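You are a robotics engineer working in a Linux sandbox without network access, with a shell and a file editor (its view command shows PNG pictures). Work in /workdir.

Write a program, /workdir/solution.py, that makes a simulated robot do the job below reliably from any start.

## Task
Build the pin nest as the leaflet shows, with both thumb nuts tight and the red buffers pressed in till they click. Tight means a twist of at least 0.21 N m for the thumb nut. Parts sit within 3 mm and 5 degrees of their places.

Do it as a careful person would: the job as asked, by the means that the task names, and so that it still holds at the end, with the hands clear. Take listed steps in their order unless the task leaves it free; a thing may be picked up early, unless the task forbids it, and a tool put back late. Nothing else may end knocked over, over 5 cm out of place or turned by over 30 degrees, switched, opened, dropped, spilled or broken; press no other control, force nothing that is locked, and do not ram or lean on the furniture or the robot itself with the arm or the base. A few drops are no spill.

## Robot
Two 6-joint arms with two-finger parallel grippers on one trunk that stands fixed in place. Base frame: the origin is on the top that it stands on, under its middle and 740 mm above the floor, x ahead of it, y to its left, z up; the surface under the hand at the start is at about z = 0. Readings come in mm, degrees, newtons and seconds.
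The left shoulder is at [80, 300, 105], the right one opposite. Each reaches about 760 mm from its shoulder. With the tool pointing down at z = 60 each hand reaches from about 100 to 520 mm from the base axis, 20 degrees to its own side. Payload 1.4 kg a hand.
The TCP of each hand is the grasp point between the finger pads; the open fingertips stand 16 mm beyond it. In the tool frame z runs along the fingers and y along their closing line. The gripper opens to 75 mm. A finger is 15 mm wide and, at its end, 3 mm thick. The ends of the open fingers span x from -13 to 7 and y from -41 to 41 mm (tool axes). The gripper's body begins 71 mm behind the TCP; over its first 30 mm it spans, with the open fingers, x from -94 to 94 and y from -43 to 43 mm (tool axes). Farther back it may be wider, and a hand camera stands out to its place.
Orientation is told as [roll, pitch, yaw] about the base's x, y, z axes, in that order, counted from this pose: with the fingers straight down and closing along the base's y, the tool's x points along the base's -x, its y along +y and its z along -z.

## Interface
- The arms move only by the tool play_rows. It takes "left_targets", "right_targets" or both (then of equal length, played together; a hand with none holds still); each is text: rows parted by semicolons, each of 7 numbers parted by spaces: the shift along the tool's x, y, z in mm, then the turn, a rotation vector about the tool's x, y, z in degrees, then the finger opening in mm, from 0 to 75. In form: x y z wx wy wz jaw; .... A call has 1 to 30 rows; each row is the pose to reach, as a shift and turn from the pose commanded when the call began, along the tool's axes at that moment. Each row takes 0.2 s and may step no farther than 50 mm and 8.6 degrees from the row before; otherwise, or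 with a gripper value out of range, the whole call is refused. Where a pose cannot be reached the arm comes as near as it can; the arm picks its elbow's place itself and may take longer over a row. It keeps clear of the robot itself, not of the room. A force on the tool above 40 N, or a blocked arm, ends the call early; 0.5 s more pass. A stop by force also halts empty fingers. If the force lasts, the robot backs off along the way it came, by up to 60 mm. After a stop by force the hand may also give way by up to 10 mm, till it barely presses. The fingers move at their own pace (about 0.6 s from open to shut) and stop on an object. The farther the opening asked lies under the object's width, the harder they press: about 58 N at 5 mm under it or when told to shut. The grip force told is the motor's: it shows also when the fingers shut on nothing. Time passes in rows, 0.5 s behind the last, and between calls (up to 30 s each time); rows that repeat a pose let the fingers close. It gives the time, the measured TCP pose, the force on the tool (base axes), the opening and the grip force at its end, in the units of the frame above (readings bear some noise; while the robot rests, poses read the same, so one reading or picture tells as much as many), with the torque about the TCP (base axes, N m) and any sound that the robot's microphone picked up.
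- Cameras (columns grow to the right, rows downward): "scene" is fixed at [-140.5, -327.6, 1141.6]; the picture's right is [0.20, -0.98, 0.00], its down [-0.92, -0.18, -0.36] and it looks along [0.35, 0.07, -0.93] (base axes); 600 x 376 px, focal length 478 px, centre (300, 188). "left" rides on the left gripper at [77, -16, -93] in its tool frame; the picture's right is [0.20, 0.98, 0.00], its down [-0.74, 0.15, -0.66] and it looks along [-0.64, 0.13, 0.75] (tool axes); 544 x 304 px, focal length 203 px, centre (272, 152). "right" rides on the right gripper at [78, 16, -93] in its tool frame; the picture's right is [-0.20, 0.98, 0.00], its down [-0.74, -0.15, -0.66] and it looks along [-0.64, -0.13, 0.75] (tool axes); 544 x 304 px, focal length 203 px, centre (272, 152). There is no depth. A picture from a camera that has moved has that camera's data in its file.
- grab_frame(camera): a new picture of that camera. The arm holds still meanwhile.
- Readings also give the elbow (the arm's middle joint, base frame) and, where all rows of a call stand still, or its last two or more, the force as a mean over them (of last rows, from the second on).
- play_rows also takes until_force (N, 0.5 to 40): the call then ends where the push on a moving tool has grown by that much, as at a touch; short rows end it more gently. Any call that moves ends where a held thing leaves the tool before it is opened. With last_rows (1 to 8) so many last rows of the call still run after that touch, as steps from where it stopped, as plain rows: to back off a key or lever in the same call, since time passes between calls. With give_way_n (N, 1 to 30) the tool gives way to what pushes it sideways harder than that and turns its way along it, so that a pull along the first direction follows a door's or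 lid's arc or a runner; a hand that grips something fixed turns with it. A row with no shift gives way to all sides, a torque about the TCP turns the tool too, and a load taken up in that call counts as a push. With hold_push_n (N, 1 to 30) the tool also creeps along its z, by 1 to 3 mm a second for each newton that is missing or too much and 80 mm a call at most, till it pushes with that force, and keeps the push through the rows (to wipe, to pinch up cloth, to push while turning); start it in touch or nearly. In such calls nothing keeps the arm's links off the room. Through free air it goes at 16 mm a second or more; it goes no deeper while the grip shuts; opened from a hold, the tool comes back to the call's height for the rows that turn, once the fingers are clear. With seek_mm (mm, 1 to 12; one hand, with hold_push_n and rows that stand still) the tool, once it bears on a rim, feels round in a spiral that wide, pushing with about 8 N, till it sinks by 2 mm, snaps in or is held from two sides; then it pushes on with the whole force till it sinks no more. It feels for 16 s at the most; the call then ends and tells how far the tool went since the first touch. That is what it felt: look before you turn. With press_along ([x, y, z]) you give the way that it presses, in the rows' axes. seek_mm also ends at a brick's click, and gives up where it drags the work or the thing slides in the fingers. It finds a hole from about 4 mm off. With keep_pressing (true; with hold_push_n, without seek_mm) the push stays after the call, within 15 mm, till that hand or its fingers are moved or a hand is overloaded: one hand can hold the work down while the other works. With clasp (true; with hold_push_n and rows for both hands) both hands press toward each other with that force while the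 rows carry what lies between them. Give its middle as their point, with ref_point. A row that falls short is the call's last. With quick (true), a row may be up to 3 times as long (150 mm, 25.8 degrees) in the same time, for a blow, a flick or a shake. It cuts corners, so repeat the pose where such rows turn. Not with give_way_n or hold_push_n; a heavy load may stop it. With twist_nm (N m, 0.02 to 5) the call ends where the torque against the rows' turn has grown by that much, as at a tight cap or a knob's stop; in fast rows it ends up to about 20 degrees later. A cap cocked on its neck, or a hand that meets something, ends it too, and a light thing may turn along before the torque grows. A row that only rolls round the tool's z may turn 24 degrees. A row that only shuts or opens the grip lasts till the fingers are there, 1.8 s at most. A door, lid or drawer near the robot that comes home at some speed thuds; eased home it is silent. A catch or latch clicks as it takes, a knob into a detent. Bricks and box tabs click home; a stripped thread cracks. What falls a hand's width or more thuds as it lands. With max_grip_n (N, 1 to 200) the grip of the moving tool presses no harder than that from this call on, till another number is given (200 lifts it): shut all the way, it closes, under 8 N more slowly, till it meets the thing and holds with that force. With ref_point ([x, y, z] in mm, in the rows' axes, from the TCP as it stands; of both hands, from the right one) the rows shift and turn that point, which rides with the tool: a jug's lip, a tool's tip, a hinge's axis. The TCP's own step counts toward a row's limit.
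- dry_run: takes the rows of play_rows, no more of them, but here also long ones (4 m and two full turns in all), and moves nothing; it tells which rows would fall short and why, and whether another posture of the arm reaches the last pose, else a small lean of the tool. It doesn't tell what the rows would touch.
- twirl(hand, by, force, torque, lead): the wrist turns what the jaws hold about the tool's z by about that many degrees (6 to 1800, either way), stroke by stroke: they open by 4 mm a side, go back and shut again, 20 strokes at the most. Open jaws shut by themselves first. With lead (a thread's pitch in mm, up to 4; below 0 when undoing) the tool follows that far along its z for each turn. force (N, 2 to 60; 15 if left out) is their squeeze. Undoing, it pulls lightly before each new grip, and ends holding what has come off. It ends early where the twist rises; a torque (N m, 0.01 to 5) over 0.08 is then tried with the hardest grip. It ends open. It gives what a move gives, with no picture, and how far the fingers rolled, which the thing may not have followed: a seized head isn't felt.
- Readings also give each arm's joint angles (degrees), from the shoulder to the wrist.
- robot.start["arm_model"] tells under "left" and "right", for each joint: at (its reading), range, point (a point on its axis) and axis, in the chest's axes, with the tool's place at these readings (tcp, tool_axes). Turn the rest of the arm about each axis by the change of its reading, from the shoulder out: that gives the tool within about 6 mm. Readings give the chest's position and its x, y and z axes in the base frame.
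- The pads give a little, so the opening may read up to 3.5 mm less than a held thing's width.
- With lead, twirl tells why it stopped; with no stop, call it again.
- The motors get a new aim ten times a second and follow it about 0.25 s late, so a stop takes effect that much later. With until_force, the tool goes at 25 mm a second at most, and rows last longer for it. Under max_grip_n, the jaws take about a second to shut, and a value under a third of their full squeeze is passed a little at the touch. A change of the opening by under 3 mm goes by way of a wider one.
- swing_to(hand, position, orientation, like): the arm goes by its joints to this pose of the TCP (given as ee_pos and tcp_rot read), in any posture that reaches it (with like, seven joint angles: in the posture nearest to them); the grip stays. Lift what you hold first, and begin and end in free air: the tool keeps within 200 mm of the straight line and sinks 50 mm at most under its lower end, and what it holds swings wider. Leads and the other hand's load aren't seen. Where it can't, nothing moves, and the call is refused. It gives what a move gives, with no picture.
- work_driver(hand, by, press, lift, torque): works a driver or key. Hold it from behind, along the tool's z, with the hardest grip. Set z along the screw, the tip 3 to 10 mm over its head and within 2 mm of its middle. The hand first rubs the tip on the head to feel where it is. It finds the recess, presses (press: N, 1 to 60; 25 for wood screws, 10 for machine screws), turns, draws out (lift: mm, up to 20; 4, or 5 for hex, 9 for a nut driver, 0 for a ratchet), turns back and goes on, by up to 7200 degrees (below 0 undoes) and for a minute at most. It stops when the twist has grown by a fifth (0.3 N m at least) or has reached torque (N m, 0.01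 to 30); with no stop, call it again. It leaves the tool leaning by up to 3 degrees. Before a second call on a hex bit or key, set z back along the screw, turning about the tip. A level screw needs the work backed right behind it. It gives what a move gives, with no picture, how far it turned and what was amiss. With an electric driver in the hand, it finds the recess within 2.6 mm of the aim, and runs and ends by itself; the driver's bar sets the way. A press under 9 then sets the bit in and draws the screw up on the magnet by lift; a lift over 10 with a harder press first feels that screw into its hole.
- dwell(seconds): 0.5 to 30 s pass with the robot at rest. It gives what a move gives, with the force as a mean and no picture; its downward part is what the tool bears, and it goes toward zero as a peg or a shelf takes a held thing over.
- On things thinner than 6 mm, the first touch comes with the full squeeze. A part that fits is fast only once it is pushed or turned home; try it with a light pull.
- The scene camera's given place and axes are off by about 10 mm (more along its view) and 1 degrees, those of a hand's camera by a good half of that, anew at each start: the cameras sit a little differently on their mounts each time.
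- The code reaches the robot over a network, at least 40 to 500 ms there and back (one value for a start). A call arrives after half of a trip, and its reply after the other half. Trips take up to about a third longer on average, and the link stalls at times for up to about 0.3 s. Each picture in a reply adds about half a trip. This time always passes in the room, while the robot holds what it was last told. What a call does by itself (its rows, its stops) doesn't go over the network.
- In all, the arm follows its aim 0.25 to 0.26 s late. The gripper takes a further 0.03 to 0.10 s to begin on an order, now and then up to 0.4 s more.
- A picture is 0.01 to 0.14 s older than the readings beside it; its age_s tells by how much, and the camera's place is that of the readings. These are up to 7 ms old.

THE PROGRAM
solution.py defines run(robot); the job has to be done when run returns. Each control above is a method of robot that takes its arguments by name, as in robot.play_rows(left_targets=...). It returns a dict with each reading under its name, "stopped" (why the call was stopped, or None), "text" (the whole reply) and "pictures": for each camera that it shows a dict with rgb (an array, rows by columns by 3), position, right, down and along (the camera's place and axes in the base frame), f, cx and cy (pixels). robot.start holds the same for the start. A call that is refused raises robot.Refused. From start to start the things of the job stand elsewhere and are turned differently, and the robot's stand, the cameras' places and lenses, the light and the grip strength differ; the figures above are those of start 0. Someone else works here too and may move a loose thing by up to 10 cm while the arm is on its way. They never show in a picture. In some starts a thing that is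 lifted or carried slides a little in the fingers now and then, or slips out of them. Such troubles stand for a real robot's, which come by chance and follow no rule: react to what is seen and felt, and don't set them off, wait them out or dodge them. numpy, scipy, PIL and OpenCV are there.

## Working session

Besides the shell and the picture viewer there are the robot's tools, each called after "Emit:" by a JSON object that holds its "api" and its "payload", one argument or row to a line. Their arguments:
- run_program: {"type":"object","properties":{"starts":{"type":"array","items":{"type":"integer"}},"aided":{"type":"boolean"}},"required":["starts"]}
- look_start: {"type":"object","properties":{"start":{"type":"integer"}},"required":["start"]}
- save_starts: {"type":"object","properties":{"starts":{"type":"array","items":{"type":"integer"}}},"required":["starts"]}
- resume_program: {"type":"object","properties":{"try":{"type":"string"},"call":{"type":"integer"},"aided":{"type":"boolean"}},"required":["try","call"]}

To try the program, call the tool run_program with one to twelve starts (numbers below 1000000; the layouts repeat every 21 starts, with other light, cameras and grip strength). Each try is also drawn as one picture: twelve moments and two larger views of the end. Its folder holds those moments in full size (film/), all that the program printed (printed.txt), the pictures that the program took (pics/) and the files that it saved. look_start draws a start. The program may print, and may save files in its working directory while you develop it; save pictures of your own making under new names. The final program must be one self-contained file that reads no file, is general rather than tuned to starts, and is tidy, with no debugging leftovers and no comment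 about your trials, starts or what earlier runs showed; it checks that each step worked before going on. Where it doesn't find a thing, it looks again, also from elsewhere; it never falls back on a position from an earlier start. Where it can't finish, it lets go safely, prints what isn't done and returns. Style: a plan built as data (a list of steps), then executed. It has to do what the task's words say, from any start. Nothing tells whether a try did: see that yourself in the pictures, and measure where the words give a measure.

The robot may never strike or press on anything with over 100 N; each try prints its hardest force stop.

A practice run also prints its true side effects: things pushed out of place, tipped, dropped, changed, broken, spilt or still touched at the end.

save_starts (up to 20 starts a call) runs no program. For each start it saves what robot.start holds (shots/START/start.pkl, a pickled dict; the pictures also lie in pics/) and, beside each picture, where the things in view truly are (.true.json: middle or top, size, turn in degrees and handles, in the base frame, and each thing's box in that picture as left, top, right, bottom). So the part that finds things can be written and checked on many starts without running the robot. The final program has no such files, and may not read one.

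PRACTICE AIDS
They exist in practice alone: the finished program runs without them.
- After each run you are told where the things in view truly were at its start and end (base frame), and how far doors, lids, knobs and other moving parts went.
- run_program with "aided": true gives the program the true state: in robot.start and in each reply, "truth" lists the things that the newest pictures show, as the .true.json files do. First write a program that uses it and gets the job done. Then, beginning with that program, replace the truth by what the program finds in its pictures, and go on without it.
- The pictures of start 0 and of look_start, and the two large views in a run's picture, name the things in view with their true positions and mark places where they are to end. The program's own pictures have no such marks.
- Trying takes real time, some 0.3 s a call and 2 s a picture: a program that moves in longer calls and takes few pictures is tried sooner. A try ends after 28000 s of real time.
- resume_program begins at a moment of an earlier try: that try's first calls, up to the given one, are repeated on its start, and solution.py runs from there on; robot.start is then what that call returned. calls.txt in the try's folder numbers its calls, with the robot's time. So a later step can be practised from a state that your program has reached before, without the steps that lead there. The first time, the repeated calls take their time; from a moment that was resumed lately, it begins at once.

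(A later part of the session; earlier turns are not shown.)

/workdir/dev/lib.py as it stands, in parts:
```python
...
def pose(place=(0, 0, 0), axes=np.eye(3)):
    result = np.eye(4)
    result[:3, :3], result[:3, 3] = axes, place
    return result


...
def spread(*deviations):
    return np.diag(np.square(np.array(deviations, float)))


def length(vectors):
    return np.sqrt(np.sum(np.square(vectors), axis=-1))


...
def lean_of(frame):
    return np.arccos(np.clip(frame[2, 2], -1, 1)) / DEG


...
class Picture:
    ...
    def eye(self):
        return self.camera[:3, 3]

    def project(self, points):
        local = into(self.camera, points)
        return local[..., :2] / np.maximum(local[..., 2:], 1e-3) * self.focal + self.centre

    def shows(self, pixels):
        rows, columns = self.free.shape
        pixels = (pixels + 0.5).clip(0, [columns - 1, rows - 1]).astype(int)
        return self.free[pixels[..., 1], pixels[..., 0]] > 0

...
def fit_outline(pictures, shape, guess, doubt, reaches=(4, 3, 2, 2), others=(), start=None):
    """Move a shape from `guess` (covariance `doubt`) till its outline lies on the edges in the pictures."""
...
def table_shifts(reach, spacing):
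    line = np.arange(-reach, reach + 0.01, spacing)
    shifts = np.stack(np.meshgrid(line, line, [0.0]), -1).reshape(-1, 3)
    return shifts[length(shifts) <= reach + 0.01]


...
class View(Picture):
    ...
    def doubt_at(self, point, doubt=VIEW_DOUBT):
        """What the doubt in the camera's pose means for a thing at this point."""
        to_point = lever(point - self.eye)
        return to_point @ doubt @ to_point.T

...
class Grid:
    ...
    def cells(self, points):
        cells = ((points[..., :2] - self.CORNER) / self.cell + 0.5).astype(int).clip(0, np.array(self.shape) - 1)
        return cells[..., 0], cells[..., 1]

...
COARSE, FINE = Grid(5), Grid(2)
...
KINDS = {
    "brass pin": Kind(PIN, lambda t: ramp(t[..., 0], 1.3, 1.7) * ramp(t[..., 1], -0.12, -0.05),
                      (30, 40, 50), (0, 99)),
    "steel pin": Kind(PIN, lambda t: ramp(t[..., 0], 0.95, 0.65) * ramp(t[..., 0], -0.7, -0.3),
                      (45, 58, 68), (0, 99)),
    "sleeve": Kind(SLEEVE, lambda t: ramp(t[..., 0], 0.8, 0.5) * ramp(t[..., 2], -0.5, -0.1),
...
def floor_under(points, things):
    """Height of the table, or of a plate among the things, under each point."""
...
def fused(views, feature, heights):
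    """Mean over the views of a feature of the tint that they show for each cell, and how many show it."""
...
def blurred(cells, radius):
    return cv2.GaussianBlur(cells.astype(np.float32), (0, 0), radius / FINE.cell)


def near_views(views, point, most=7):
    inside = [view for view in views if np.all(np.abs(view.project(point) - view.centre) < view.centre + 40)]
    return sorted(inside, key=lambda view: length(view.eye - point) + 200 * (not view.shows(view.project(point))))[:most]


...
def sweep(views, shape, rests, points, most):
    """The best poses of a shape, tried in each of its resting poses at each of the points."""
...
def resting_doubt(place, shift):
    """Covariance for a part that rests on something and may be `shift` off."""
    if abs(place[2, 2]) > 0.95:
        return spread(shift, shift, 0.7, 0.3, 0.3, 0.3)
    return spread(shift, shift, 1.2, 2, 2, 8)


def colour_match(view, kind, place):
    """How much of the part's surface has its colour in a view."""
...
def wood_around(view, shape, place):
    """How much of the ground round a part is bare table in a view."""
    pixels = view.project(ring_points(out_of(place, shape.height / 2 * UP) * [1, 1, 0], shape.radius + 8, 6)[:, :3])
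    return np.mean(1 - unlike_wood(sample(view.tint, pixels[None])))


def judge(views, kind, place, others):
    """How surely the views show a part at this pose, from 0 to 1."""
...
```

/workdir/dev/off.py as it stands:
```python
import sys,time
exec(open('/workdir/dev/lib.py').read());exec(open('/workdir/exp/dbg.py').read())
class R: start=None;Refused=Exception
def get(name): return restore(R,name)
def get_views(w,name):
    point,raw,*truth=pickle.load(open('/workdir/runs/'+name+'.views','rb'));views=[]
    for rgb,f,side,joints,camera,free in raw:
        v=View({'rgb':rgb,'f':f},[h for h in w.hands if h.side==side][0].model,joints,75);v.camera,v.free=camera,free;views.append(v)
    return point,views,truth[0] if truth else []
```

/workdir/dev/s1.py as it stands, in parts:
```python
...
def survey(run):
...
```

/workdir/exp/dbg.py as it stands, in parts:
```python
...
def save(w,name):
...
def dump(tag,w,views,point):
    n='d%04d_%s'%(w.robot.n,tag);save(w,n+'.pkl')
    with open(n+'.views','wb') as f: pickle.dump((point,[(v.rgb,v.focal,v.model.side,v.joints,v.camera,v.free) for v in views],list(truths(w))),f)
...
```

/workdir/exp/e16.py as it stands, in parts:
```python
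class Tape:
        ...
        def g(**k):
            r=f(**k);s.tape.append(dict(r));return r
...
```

Emit:
{"api": "run_program", "payload": {
  "starts": [75,76,77,78,80,81,82,83],
  "aided": true
}}

```text
start 75: the program ran to its end; ended at 109 s after 52 calls; force stops 0; side effects: none; picture: runs/036_start75/film.png
truly, at the start (base frame, mm): brass datum pin middle [28.0, 145.0, 35.0], turned 77.0 degrees; steel nest pin middle [151.0, 191.0, 35.0], turned 134.0 degrees; steel nest pin middle [317.0, 469.0, 17.0], turned 6.0 degrees; steel nest pin middle [154.0, 287.0, 35.0], turned -159.0 degrees; steel nest pin middle [401.0, 193.0, 35.0], turned 6.0 degrees; steel nest pin middle [387.0, 90.0, 35.0], turned -86.0 degrees; keeper plate middle [351.0, -225.0, 20.0], turned -82.0 degrees; spacer sleeve middle [139.0, 60.0, 6.0], turned -97.0 degrees; spacer sleeve middle [123.0, -84.0, 6.0], turned 96.0 degrees; thumb nut middle [376.0, -57.0, 8.0], turned -89.0 degrees; push-in buffer middle [195.0, -155.0, 15.0], turned -12.0 degrees; thumb nut middle [126.0, -195.0, 8.0], turned 10.0 degrees; push-in buffer middle [176.0, -100.0, 15.0], turned 110.0 degrees; pin holder middle [302.0, 326.0, 9.0], turned -82.0 degrees; plate rest middle [351.0, -225.0, 8.0], turned -82.0 degrees; buffer holder middle [195.0, -285.0, 8.0], turned -90.0 degrees
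truly, at the end (base frame, mm): brass datum pin middle [28.0, 145.0, 35.0], turned 77.0 degrees; steel nest pin middle [151.0, 191.0, 35.0], turned 134.0 degrees; steel nest pin middle [317.0, 469.0, 17.0], turned 6.0 degrees; steel nest pin middle [154.0, 287.0, 35.0], turned -159.0 degrees; steel nest pin middle [401.0, 193.0, 35.0], turned 6.0 degrees; steel nest pin middle [387.0, 90.0, 35.0], turned -86.0 degrees; keeper plate middle [351.0, -225.0, 20.0], turned -82.0 degrees; spacer sleeve middle [139.0, 60.0, 6.0], turned -97.0 degrees; spacer sleeve middle [123.0, -84.0, 6.0], turned 96.0 degrees; thumb nut middle [376.0, -57.0, 8.0], turned -89.0 degrees; push-in buffer middle [195.0, -155.0, 15.0], turned -12.0 degrees; thumb nut middle [126.0, -195.0, 8.0], turned 10.0 degrees; push-in buffer middle [176.0, -100.0, 15.0], turned 110.0 degrees; pin holder middle [302.0, 326.0, 9.0], turned -82.0 degrees; white light module middle [250.0, 517.0, 15.0], turned -88.0 degrees; red light module middle [300.0, 520.0, 15.0], turned -89.0 degrees

start 76: the program ran to its end; ended at 89 s after 52 calls; force stops 0; side effects: none; picture: runs/036_start76/film.png
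truly, at the start (base frame, mm): brass datum pin middle [437.0, 304.0, 35.0], turned 97.0 degrees; steel nest pin middle [97.0, 143.0, 35.0], turned 145.0 degrees; steel nest pin middle [424.0, 92.0, 35.0], turned -2.0 degrees; steel nest pin middle [117.0, 464.0, 35.0], turned -67.0 degrees; steel nest pin middle [204.0, 200.0, 35.0], turned -156.0 degrees; steel nest pin middle [438.0, 234.0, 35.0], turned -54.0 degrees; steel nest pin middle [128.0, 527.0, 35.0], turned 99.0 degrees; keeper plate middle [403.0, -195.0, 20.0], turned -82.0 degrees; spacer sleeve middle [446.0, -34.0, 6.0], turned -91.0 degrees; spacer sleeve middle [368.0, -371.0, 6.0], turned 69.0 degrees; thumb nut middle [448.0, 33.0, 8.0], turned -48.0 degrees; push-in buffer middle [121.0, -123.0, 15.0], turned 76.0 degrees; thumb nut middle [121.0, 39.0, 8.0], turned -29.0 degrees; push-in buffer middle [203.0, -55.0, 15.0], turned -75.0 degrees; plate rest middle [403.0, -195.0, 8.0], turned -82.0 degrees; pin holder middle [300.0, 360.0, 9.0], turned -90.0 degrees
truly, at the end (base frame, mm): brass datum pin middle [437.0, 304.0, 35.0], turned 97.0 degrees; steel nest pin middle [97.0, 143.0, 35.0], turned 145.0 degrees; steel nest pin middle [424.0, 92.0, 35.0], turned -2.0 degrees; steel nest pin middle [204.0, 200.0, 35.0], turned -156.0 degrees; steel nest pin middle [438.0, 234.0, 35.0], turned -54.0 degrees; keeper plate middle [403.0, -195.0, 20.0], turned -82.0 degrees; spacer sleeve middle [446.0, -34.0, 6.0], turned -91.0 degrees; spacer sleeve middle [368.0, -371.0, 6.0], turned 69.0 degrees; thumb nut middle [448.0, 33.0, 8.0], turned -48.0 degrees; push-in buffer middle [121.0, -123.0, 15.0], turned 76.0 degrees; thumb nut middle [121.0, 39.0, 8.0], turned -29.0 degrees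; push-in buffer middle [203.0, -55.0, 15.0], turned -75.0 degrees; pin holder middle [300.0, 360.0, 9.0], turned -90.0 degrees; white light module middle [300.0, 565.0, 15.0], turned -90.0 degrees; red light module middle [250.0, 565.0, 15.0], turned -90.0 degrees; red light module middle [350.0, 565.0, 15.0], turned -90.0 degrees

start 77: the program ran to its end; ended at 100 s after 52 calls; force stops 0; side effects: none; picture: runs/036_start77/film.png
truly, at the start (base frame, mm): brass datum pin middle [439.0, -243.0, 35.0], turned -176.0 degrees; steel nest pin middle [507.0, 13.0, 35.0], turned 164.0 degrees; steel nest pin middle [242.0, 98.0, 35.0], turned 45.0 degrees; steel nest pin middle [148.0, -369.0, 35.0], turned -71.0 degrees; steel nest pin middle [443.0, -42.0, 16.0], turned 85.0 degrees; steel nest pin middle [117.0, -31.0, 35.0], turned 78.0 degrees; keeper plate middle [404.0, -607.0, 20.0], turned -95.0 degrees; spacer sleeve middle [197.0, -756.0, 6.0], turned -144.0 degrees; spacer sleeve middle [144.0, -608.0, 6.0], turned 134.0 degrees; thumb nut middle [231.0, -470.0, 8.0], turned 76.0 degrees; push-in buffer middle [279.0, -522.0, 15.0], turned 110.0 degrees; thumb nut middle [88.0, -570.0, 8.0], turned 68.0 degrees; push-in buffer middle [104.0, -499.0, 15.0], turned -122.0 degrees; window cover middle [385.0, 330.0, 8.0], turned -90.0 degrees; buffer holder middle [245.0, -635.0, 8.0], turned -90.0 degrees; red light module middle [300.0, 215.0, 15.0], turned -90.0 degrees
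truly, at the end (base frame, mm): brass datum pin middle [439.0, -243.0, 35.0], turned -176.0 degrees; steel nest pin middle [163.0, -194.0, 35.0], turned -58.0 degrees; steel nest pin middle [507.0, 13.0, 35.0], turned 164.0 degrees; steel nest pin middle [242.0, 98.0, 35.0], turned 45.0 degrees; steel nest pin middle [148.0, -369.0, 35.0], turned -71.0 degrees; steel nest pin middle [443.0, -42.0, 16.0], turned 85.0 degrees; steel nest pin middle [117.0, -31.0, 35.0], turned 78.0 degrees; keeper plate middle [404.0, -607.0, 20.0], turned -95.0 degrees; spacer sleeve middle [197.0, -756.0, 6.0], turned -144.0 degrees; spacer sleeve middle [144.0, -608.0, 6.0], turned 134.0 degrees; thumb nut middle [231.0, -470.0, 8.0], turned 76.0 degrees; push-in buffer middle [279.0, -522.0, 15.0], turned 110.0 degrees; thumb nut middle [88.0, -570.0, 8.0], turned 68.0 degrees; push-in buffer middle [104.0, -499.0, 15.0], turned -122.0 degrees; ring light housing middle [240.0, 330.0, 14.0], turned -90.0 degrees; nest base middle [310.0, -300.0, 24.0], turned -90.0 degrees

start 78: the program ran to its end; ended at 82 s after 52 calls; force stops 0; side effects: none; picture: runs/036_start78/film.png
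truly, at the start (base frame, mm): brass datum pin middle [175.0, 116.0, 35.0], turned 92.0 degrees; steel nest pin middle [452.0, 162.0, 35.0], turned -156.0 degrees; steel nest pin middle [343.0, 51.0, 35.0], turned -3.0 degrees; steel nest pin middle [455.0, -26.0, 35.0], turned 4.0 degrees; steel nest pin middle [155.0, 210.0, 16.0], turned -82.0 degrees; steel nest pin middle [166.0, 57.0, 35.0], turned -24.0 degrees; keeper plate middle [377.0, -346.0, 20.0], turned -91.0 degrees; spacer sleeve middle [253.0, -251.0, 6.0], turned -18.0 degrees; spacer sleeve middle [439.0, -168.0, 6.0], turned -112.0 degrees; thumb nut middle [493.0, -370.0, 8.0], turned -68.0 degrees; push-in buffer middle [206.0, -158.0, 15.0], turned 108.0 degrees; thumb nut middle [124.0, -64.0, 8.0], turned 30.0 degrees; push-in buffer middle [129.0, -481.0, 15.0], turned -169.0 degrees; plate rest middle [377.0, -346.0, 8.0], turned -91.0 degrees; red light module middle [350.0, 365.0, 15.0], turned -90.0 degrees; white light module middle [300.0, 365.0, 15.0], turned -90.0 degrees
truly, at the end (base frame, mm): brass datum pin middle [175.0, 116.0, 35.0], turned 92.0 degrees; steel nest pin middle [452.0, 162.0, 35.0], turned -156.0 degrees; steel nest pin middle [343.0, 51.0, 35.0], turned -3.0 degrees; steel nest pin middle [455.0, -26.0, 35.0], turned 4.0 degrees; steel nest pin middle [155.0, 210.0, 16.0], turned -82.0 degrees; steel nest pin middle [156.0, 276.0, 35.0], turned -48.0 degrees; steel nest pin middle [166.0, 57.0, 35.0], turned -24.0 degrees; keeper plate middle [377.0, -346.0, 20.0], turned -91.0 degrees; spacer sleeve middle [253.0, -251.0, 6.0], turned -18.0 degrees; spacer sleeve middle [439.0, -168.0, 6.0], turned -112.0 degrees; thumb nut middle [493.0, -370.0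, 8.0], turned -68.0 degrees; push-in buffer middle [206.0, -158.0, 15.0], turned 108.0 degrees; thumb nut middle [124.0, -64.0, 8.0], turned 30.0 degrees; white light module middle [300.0, 365.0, 15.0], turned -90.0 degrees; red light module middle [250.0, 365.0, 15.0], turned -90.0 degrees; red light module middle [300.0, 415.0, 15.0], turned -90.0 degrees

start 80: the program ran to its end; ended at 88 s after 52 calls; force stops 0; side effects: none; picture: runs/036_start80/film.png
truly, at the start (base frame, mm): brass datum pin middle [350.0, 200.0, 35.0], turned 126.0 degrees; steel nest pin middle [441.0, -11.0, 35.0], turned 118.0 degrees; steel nest pin middle [191.0, -294.0, 35.0], turned 100.0 degrees; steel nest pin middle [70.0, -95.0, 35.0], turned 111.0 degrees; steel nest pin middle [130.0, -108.0, 35.0], turned 9.0 degrees; steel nest pin middle [432.0, 87.0, 35.0], turned -138.0 degrees; steel nest pin middle [149.0, 10.0, 35.0], turned 93.0 degrees; keeper plate middle [384.0, -442.0, 20.0], turned -88.0 degrees; spacer sleeve middle [208.0, -368.0, 6.0], turned 174.0 degrees; spacer sleeve middle [459.0, -231.0, 6.0], turned 1.0 degrees; thumb nut middle [167.0, -422.0, 8.0], turned -52.0 degrees; push-in buffer middle [407.0, -282.0, 15.0], turned -173.0 degrees; thumb nut middle [149.0, -189.0, 8.0], turned -131.0 degrees; push-in buffer middle [215.0, -469.0, 15.0], turned 13.0 degrees; white light module middle [350.0, 315.0, 15.0], turned -90.0 degrees; red light module middle [350.0, 265.0, 15.0], turned -90.0 degrees
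truly, at the end (base frame, mm): brass datum pin middle [350.0, 200.0, 35.0], turned 126.0 degrees; steel nest pin middle [441.0, -11.0, 35.0], turned 118.0 degrees; steel nest pin middle [191.0, -294.0, 35.0], turned 100.0 degrees; steel nest pin middle [70.0, -95.0, 35.0], turned 111.0 degrees; steel nest pin middle [130.0, -108.0, 35.0], turned 9.0 degrees; steel nest pin middle [432.0, 87.0, 35.0], turned -138.0 degrees; steel nest pin middle [149.0, 10.0, 35.0], turned 93.0 degrees; keeper plate middle [384.0, -442.0, 20.0], turned -88.0 degrees; spacer sleeve middle [208.0, -368.0, 6.0], turned 174.0 degrees; spacer sleeve middle [459.0, -231.0, 6.0], turned 1.0 degrees; thumb nut middle [167.0, -422.0, 8.0], turned -52.0 degrees; push-in buffer middle [407.0, -282.0, 15.0], turned -173.0 degrees; thumb nut middle [149.0, -189.0, 8.0], turned -131.0 degrees; push-in buffer middle [215.0, -469.0, 15.0], turned 13.0 degrees; red light module middle [300.0, 315.0, 15.0], turned -90.0 degrees; red light module middle [250.0, 315.0, 15.0], turned -90.0 degrees

start 81: the program ran to its end; ended at 83 s after 52 calls; force stops 0; side effects: none; picture: runs/036_start81/film.png
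truly, at the start (base frame, mm): brass datum pin middle [84.0, 85.0, 35.0], turned 41.0 degrees; steel nest pin middle [427.0, 102.0, 35.0], turned -152.0 degrees; steel nest pin middle [236.0, -211.0, 35.0], turned 63.0 degrees; steel nest pin middle [415.0, -84.0, 35.0], turned 162.0 degrees; steel nest pin middle [163.0, -5.0, 35.0], turned 177.0 degrees; steel nest pin middle [295.0, 344.0, 35.0], turned 122.0 degrees; steel nest pin middle [500.0, 293.0, 35.0], turned 177.0 degrees; keeper plate middle [385.0, -363.0, 20.0], turned -82.0 degrees; spacer sleeve middle [451.0, -178.0, 6.0], turned 17.0 degrees; spacer sleeve middle [178.0, -101.0, 6.0], turned 167.0 degrees; thumb nut middle [162.0, -280.0, 8.0], turned 132.0 degrees; push-in buffer middle [202.0, -445.0, 15.0], turned -175.0 degrees; thumb nut middle [160.0, -470.0, 8.0], turned -99.0 degrees; push-in buffer middle [214.0, -305.0, 15.0], turned 155.0 degrees; plate rest middle [385.0, -363.0, 8.0], turned -82.0 degrees; red light module middle [350.0, 415.0, 15.0], turned -90.0 degrees
truly, at the end (base frame, mm): brass datum pin middle [84.0, 85.0, 35.0], turned 41.0 degrees; steel nest pin middle [427.0, 102.0, 35.0], turned -152.0 degrees; steel nest pin middle [236.0, -211.0, 35.0], turned 63.0 degrees; steel nest pin middle [415.0, -84.0, 35.0], turned 162.0 degrees; steel nest pin middle [163.0, -5.0, 35.0], turned 177.0 degrees; steel nest pin middle [295.0, 344.0, 35.0], turned 122.0 degrees; steel nest pin middle [500.0, 293.0, 35.0], turned 177.0 degrees; keeper plate middle [385.0, -363.0, 20.0], turned -82.0 degrees; spacer sleeve middle [451.0, -178.0, 6.0], turned 17.0 degrees; spacer sleeve middle [178.0, -101.0, 6.0], turned 167.0 degrees; thumb nut middle [162.0, -280.0,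 8.0], turned 132.0 degrees; push-in buffer middle [214.0, -305.0, 15.0], turned 155.0 degrees; white light module middle [300.0, 415.0, 15.0], turned -90.0 degrees; red light module middle [250.0, 415.0, 15.0], turned -90.0 degrees; buffer holder middle [245.0, -385.0, 8.0], turned -90.0 degrees; red light module middle [350.0, 415.0, 15.0], turned -90.0 degrees

start 82: the program ran to its end; ended at 90 s after 52 calls; force stops 0; side effects: none; picture: runs/036_start82/film.png
truly, at the start (base frame, mm): brass datum pin middle [458.0, 428.0, 35.0], turned -45.0 degrees; steel nest pin middle [322.0, 475.0, 35.0], turned 82.0 degrees; steel nest pin middle [132.0, 460.0, 35.0], turned 8.0 degrees; steel nest pin middle [117.0, 153.0, 35.0], turned -42.0 degrees; steel nest pin middle [309.0, 250.0, 35.0], turned -12.0 degrees; steel nest pin middle [202.0, 93.0, 35.0], turned -146.0 degrees; steel nest pin middle [437.0, 179.0, 35.0], turned 165.0 degrees; keeper plate middle [408.0, -208.0, 20.0], turned -86.0 degrees; spacer sleeve middle [288.0, -302.0, 6.0], turned 40.0 degrees; spacer sleeve middle [405.0, -24.0, 6.0], turned -174.0 degrees; thumb nut middle [76.0, 61.0, 8.0], turned -117.0 degrees; push-in buffer middle [195.0, -178.0, 15.0], turned -122.0 degrees; thumb nut middle [249.0, -76.0, 8.0], turned 48.0 degrees; push-in buffer middle [111.0, -20.0, 15.0], turned -22.0 degrees; plate rest middle [408.0, -208.0, 8.0], turned -86.0 degrees; pin holder middle [300.0, 360.0, 9.0], turned -90.0 degrees
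truly, at the end (base frame, mm): brass datum pin middle [458.0, 428.0, 35.0], turned -45.0 degrees; steel nest pin middle [132.0, 460.0, 35.0], turned 8.0 degrees; steel nest pin middle [117.0, 153.0, 35.0], turned -42.0 degrees; steel nest pin middle [309.0, 250.0, 35.0], turned -12.0 degrees; steel nest pin middle [202.0, 93.0, 35.0], turned -146.0 degrees; steel nest pin middle [437.0, 179.0, 35.0], turned 165.0 degrees; keeper plate middle [408.0, -208.0, 20.0], turned -86.0 degrees; spacer sleeve middle [288.0, -302.0, 6.0], turned 40.0 degrees; spacer sleeve middle [405.0, -24.0, 6.0], turned -174.0 degrees; thumb nut middle [76.0, 61.0, 8.0], turned -117.0 degrees; push-in buffer middle [195.0, -178.0, 15.0], turned -122.0 degrees; thumb nut middle [249.0, -76.0, 8.0], turned 48.0 degrees; push-in buffer middle [111.0, -20.0, 15.0], turned -22.0 degrees; pin holder middle [300.0, 360.0, 9.0], turned -90.0 degrees; buffer holder middle [245.0, -235.0, 8.0], turned -90.0 degrees; white light module middle [300.0, 565.0, 15.0], turned -90.0 degrees

start 83: the program ran to its end; ended at 84 s after 52 calls; force stops 0; side effects: none; picture: runs/036_start83/film.png
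truly, at the start (base frame, mm): brass datum pin middle [447.0, 31.0, 35.0], turned -154.0 degrees; steel nest pin middle [535.0, 32.0, 35.0], turned -60.0 degrees; steel nest pin middle [447.0, -150.0, 35.0], turned 79.0 degrees; steel nest pin middle [444.0, -61.0, 35.0], turned -101.0 degrees; steel nest pin middle [109.0, 101.0, 35.0], turned 71.0 degrees; steel nest pin middle [470.0, 181.0, 35.0], turned -123.0 degrees; steel nest pin middle [56.0, -110.0, 35.0], turned -100.0 degrees; keeper plate middle [405.0, -508.0, 20.0], turned -93.0 degrees; spacer sleeve middle [215.0, -654.0, 6.0], turned 119.0 degrees; spacer sleeve middle [228.0, -347.0, 6.0], turned -37.0 degrees; thumb nut middle [141.0, -510.0, 8.0], turned -127.0 degrees; thumb nut middle [207.0, -64.0, 8.0], turned -106.0 degrees; push-in buffer middle [418.0, -240.0, 15.0], turned 113.0 degrees; white light module middle [350.0, 315.0, 15.0], turned -90.0 degrees; red light module middle [350.0, 265.0, 15.0], turned -90.0 degrees; red light module middle [300.0, 315.0, 15.0], turned -90.0 degrees
truly, at the end (base frame, mm): brass datum pin middle [447.0, 31.0, 35.0], turned -154.0 degrees; steel nest pin middle [535.0, 32.0, 35.0], turned -60.0 degrees; steel nest pin middle [447.0, -150.0, 35.0], turned 79.0 degrees; steel nest pin middle [444.0, -61.0, 35.0], turned -101.0 degrees; steel nest pin middle [109.0, 101.0, 35.0], turned 71.0 degrees; steel nest pin middle [470.0, 181.0, 35.0], turned -123.0 degrees; steel nest pin middle [56.0, -110.0, 35.0], turned -100.0 degrees; keeper plate middle [405.0, -508.0, 20.0], turned -93.0 degrees; spacer sleeve middle [215.0, -654.0, 6.0], turned 119.0 degrees; thumb nut middle [141.0, -510.0, 8.0], turned -127.0 degrees; thumb nut middle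 [207.0, -64.0, 8.0], turned -106.0 degrees; push-in buffer middle [418.0, -240.0, 15.0], turned 113.0 degrees; red light module middle [300.0, 315.0, 15.0], turned -90.0 degrees; red light module middle [250.0, 315.0, 15.0], turned -90.0 degrees; ring light housing middle [240.0, 430.0, 14.0], turned -90.0 degrees; white light module middle [350.0, 315.0, 15.0], turned -90.0 degrees
```

```bash
cd /workdir; cat v/s1a.txt | tail -1; (python3 dev/s1.py 036_start75 036_start76 036_start77 036_start78 > v/s1a.txt 2>&1 &) ; python3 dev/s1.py 036_start80 036_start81 036_start82 036_start83 > v/s1b.txt 2>&1; sleep 25; cat v/s1a.txt v/s1b.txt
```

```text
035_start71 off [-9.  1. -0.] missing {} [] lowest [(0.63, 'steel pin', 1), (0.65, 'steel pin', 0), (0.65, 'steel pin', 2)] far 2
036_start75 off [-0.  2. -0.] missing {'steel pin': 1} ['MISSED steel pin [69.0, 379.0, 56.0] tilt 4', 'MISSED steel pin [68.0, 380.0, 56.0] tilt 5', 'MISSED steel pin [67.0, 380.0, 56.0] tilt 5', 'MISSED steel pin [67.0, 381.0, 56.0] tilt 5'] lowest [(0.69, 'brass pin', 2), (0.69, 'steel pin', 1), (0.7, 'steel pin', 1)] far 3
036_start76 off [ 1.  3. -0.] missing {} [] lowest [(0.68, 'steel pin', 1), (0.69, 'steel pin', 2), (0.71, 'brass pin', 2)] far 3
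036_start77 off [ 6.  0. -0.] missing {} [] lowest [(0.73, 'steel pin', 1), (0.73, 'steel pin', 1), (0.73, 'steel pin', 2)] far 2
036_start80 off [ 2.  1. -0.] missing {} [] lowest [(0.64, 'steel pin', 2), (0.71, 'steel pin', 1), (0.71, 'steel pin', 1)] far 2
036_start81 off [ 2. -1. -0.] missing {} [] lowest [(0.66, 'steel pin', 2), (0.67, 'steel pin', 1), (0.69, 'steel pin', 0)] far 2
036_start82 off [-11.   0.  -0.] missing {} [] lowest [(0.7, 'steel pin', 0), (0.7, 'steel pin', 1), (0.73, 'steel pin', 1)] far 2
036_start83 off [ 9.  3. -0.] missing {} [] lowest [(0.67, 'steel pin', 4), (0.68, 'steel pin', 2), (0.68, 'steel pin', 4)] far 7
```

```bash
cd /workdir; tail -1 v/s1a.txt; cat > dev/s2.py <<'E'
__name__='x';exec(open('/workdir/dev/s1.py').read())
def crops(views,p,half=40,n=6):
    out=[]
    for v in sorted([v for v in views if np.all(np.abs(v.project(p)-v.centre)<v.centre)],key=lambda v:length(v.eye-p))[:n]:
        u=v.project(p).astype(int);im=v.rgb.copy();im[v.free==0]=im[v.free==0]//2+np.uint8([60,0,0])
        im=cv2.copyMakeBorder(im,half,half,half,half,cv2.BORDER_CONSTANT)[u[1]:u[1]+2*half,u[0]:u[0]+2*half]
        out.append(cv2.resize(im[...,::-1],(280,280),interpolation=cv2.INTER_CUBIC))
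    return np.hstack(out+[np.zeros((280,280,3),np.uint8)]*(n-len(out)))
rows=[]
for run,ps in (('035_start63',[(56,-455,6),(499,690,8)]),('036_start75',[(69,381,56)])):
    w,views,truth=survey(run);pickle.dump(None,open('/dev/null','wb'))
    n='/workdir/runs/%s/survey'%run;w.robot.n=52;save(w,n+'.pkl')
    pickle.dump((None,[(v.rgb,v.focal,v.model.side,v.joints,v.camera,v.free) for v in views],truth),open(n+'.views','wb'))
    rows+=[crops(views,np.array(p,float)) for p in ps]
cv2.imwrite('/workdir/v/a.png',np.vstack(rows))
E
python3 dev/s2.py
```

```text
036_start77 off [ 6.  0. -0.] missing {} [] lowest [(0.73, 'steel pin', 1), (0.73, 'steel pin', 1), (0.73, 'steel pin', 2)] far 2
```

View /workdir/v/a.png

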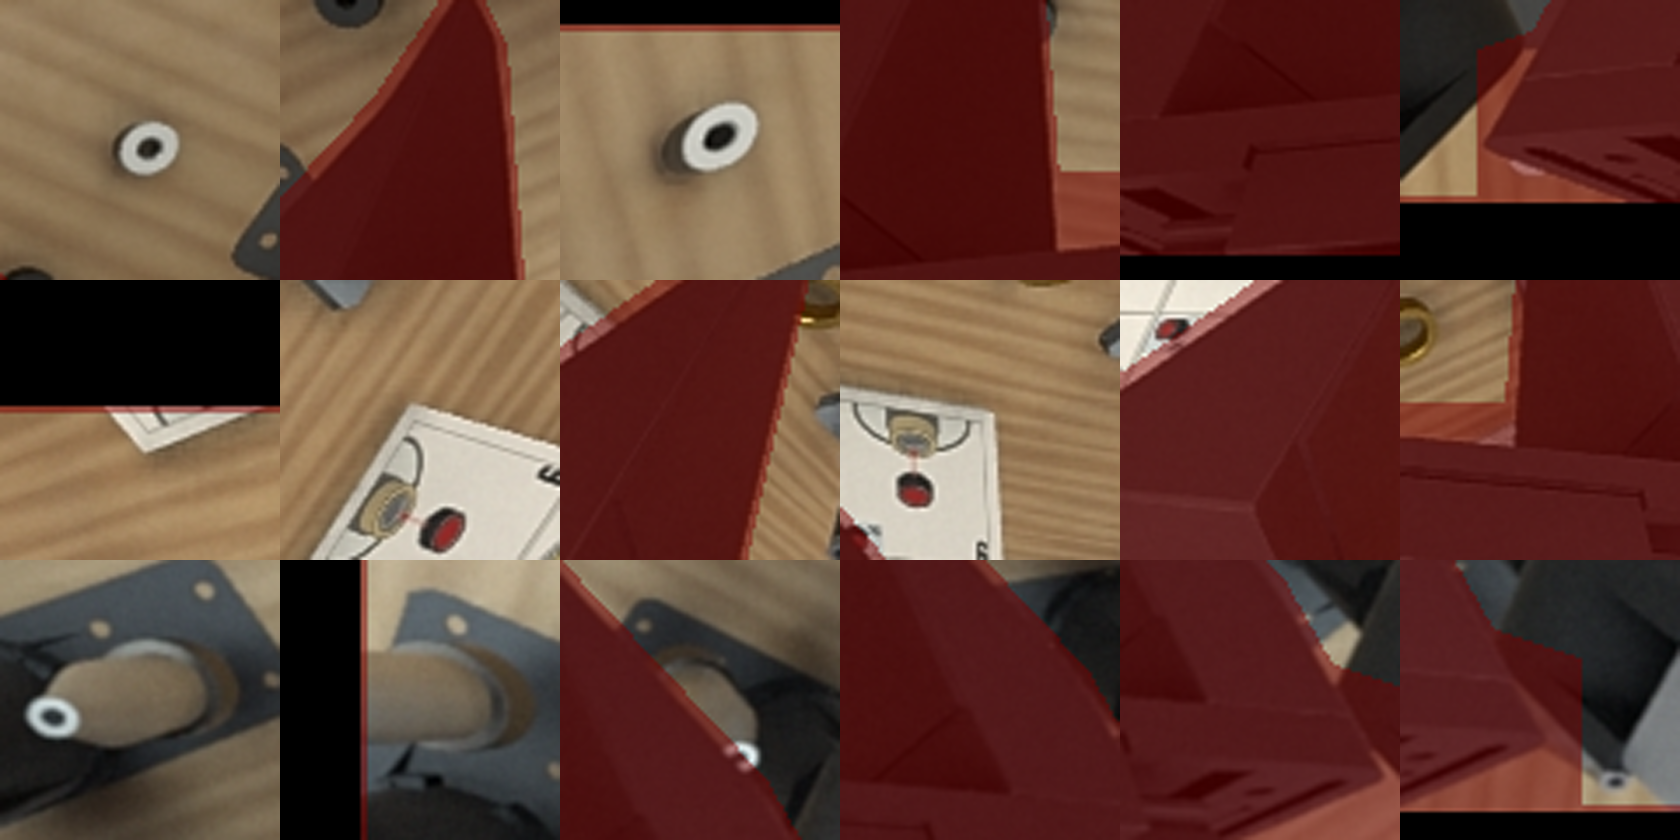

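```bash
cd /workdir; tail -3 v/s1a.txt; cat > dev/s3.py <<'E'
exec(open('/workdir/dev/off.py').read())
for run,name,p in (('035_start63','sleeve',(56,-455,0)),('036_start75','steel pin',(69,381,20))):
    w=get(run+'/survey.pkl');_,views,truth=get_views(w,run+'/survey');kind=KINDS[name];p=np.array(p,float);known=w.scene.things
    floor=floor_under(FINE.points,known);c=FINE.cells(p)
    col=blurred(np.mean([fused(views, kind.colour, floor[..., None] + z)[0] for z in kind.colour_heights], 0), 4)
    foreign,count=fused(views,unlike_wood,12)
    print(name,'floor',floor[c],'col',col[c[0]-2:c[0]+3,c[1]-2:c[1]+3].max(),'foreign',blurred(foreign,20)[c],count[c])
    ch=near_views(views,p);print([(v.eye.round(),v.shows(v.project(p))) for v in ch])
    pts=p+table_shifts(10,2);g=sweep(views,kind.shape,[pose()],pts,3);print([x[:3,3] for x in g])
    for x in g[:1] or [pose(p)]:
        for d in (resting_doubt(x,3),spread(3,3,2,4,4,1)):
            pl=fit_outline(ch,kind.shape,x,d,(3,3,2,2),known).pose;print(pl[:3,3],lean_of(pl),judge(ch,kind,pl,known))
            for v in ch:
                f=fit_outline([v],kind.shape,pl,v.doubt_at(pl[:3,3]),(2,2),known);print('    %.2f %.2f %.2f %.2f'%(f.score,f.seen,wood_around(v,kind.shape,pl),colour_match(v,kind,f.pose)))
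E
python3 dev/s3.py
```

```text
036_start76 off [ 1.  3. -0.] missing {} [] lowest [(0.68, 'steel pin', 1), (0.69, 'steel pin', 2), (0.71, 'brass pin', 2)] far 3
036_start77 off [ 6.  0. -0.] missing {} [] lowest [(0.73, 'steel pin', 1), (0.73, 'steel pin', 1), (0.73, 'steel pin', 2)] far 2
036_start78 off [-0. -2. -0.] missing {} [] lowest [(0.67, 'steel pin', 2), (0.7, 'steel pin', 2), (0.71, 'steel pin', 1)] far 3
sleeve floor 0.0 col 0.81984943 foreign 0.4484441 3.0
[(array([  64., -579.,  348.]), np.True_), (array([ 241., -510.,  349.]), np.True_), (array([115., -22., 349.]), np.True_), (array([ 125., -574.,  347.]), np.False_), (array([ 284., -465.,  353.]), np.False_), (array([135., 162., 265.]), np.True_), (array([ 343., -280.,  354.]), np.False_)]
[array([  56., -455.,    0.]), array([  64., -455.,    0.]), array([  60., -461.,    0.])]
[  56.61 -456.13    2.78] 0.02115169182067297 0.5773420619335323
    0.90 1.00 0.96 1.00
    0.89 1.00 0.75 1.00
    0.08 1.00 0.00 1.00
    0.00 0.00 0.00 0.00
    0.00 0.00 0.00 0.00
    0.34 1.00 0.32 0.00
    0.00 0.00 0.00 0.00
[  56.88 -456.19    3.95] 1.4774684527974322 0.5762659812368486
    0.90 1.00 0.95 1.00
    0.89 1.00 0.75 1.00
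    0.08 1.00 0.00 1.00
    0.00 0.00 0.00 0.00
    0.00 0.00 0.00 0.00
    0.36 1.00 0.33 0.00
    0.00 0.00 0.00 0.00
steel pin floor 20.0 col 0.9357334 foreign 0.748623 4.0
[(array([ 66., 577., 351.]), np.True_), (array([247., 511., 346.]), np.True_), (array([138., 579., 355.]), np.True_), (array([120.,  21., 352.]), np.True_), (array([ 131., -144.,  255.]), np.True_), (array([298., 463., 353.]), np.False_), (array([342., 352., 354.]), np.False_)]
[array([ 67., 377.,  20.]), array([ 75., 387.,  20.])]
[ 66.   380.51  21.85] 0.042433616691489415 0.5563910546015335
    0.58 1.00 0.38 0.72
    0.74 0.63 0.27 0.80
    0.57 0.50 0.17 0.91
    0.00 0.00 0.00 1.00
    0.00 0.00 0.07 1.00
    0.00 0.00 0.00 0.00
    0.00 0.00 0.09 0.00
[ 68.12 381.88  23.45] 3.8425853020780925 0.5715873161203535
    0.68 1.00 0.39 0.75
    0.69 0.62 0.29 0.77
    0.57 0.49 0.17 0.92
    0.00 0.00 0.00 1.00
    0.00 0.00 0.07 1.00
    0.00 0.00 0.00 0.00
    0.00 0.00 0.10 0.00
```

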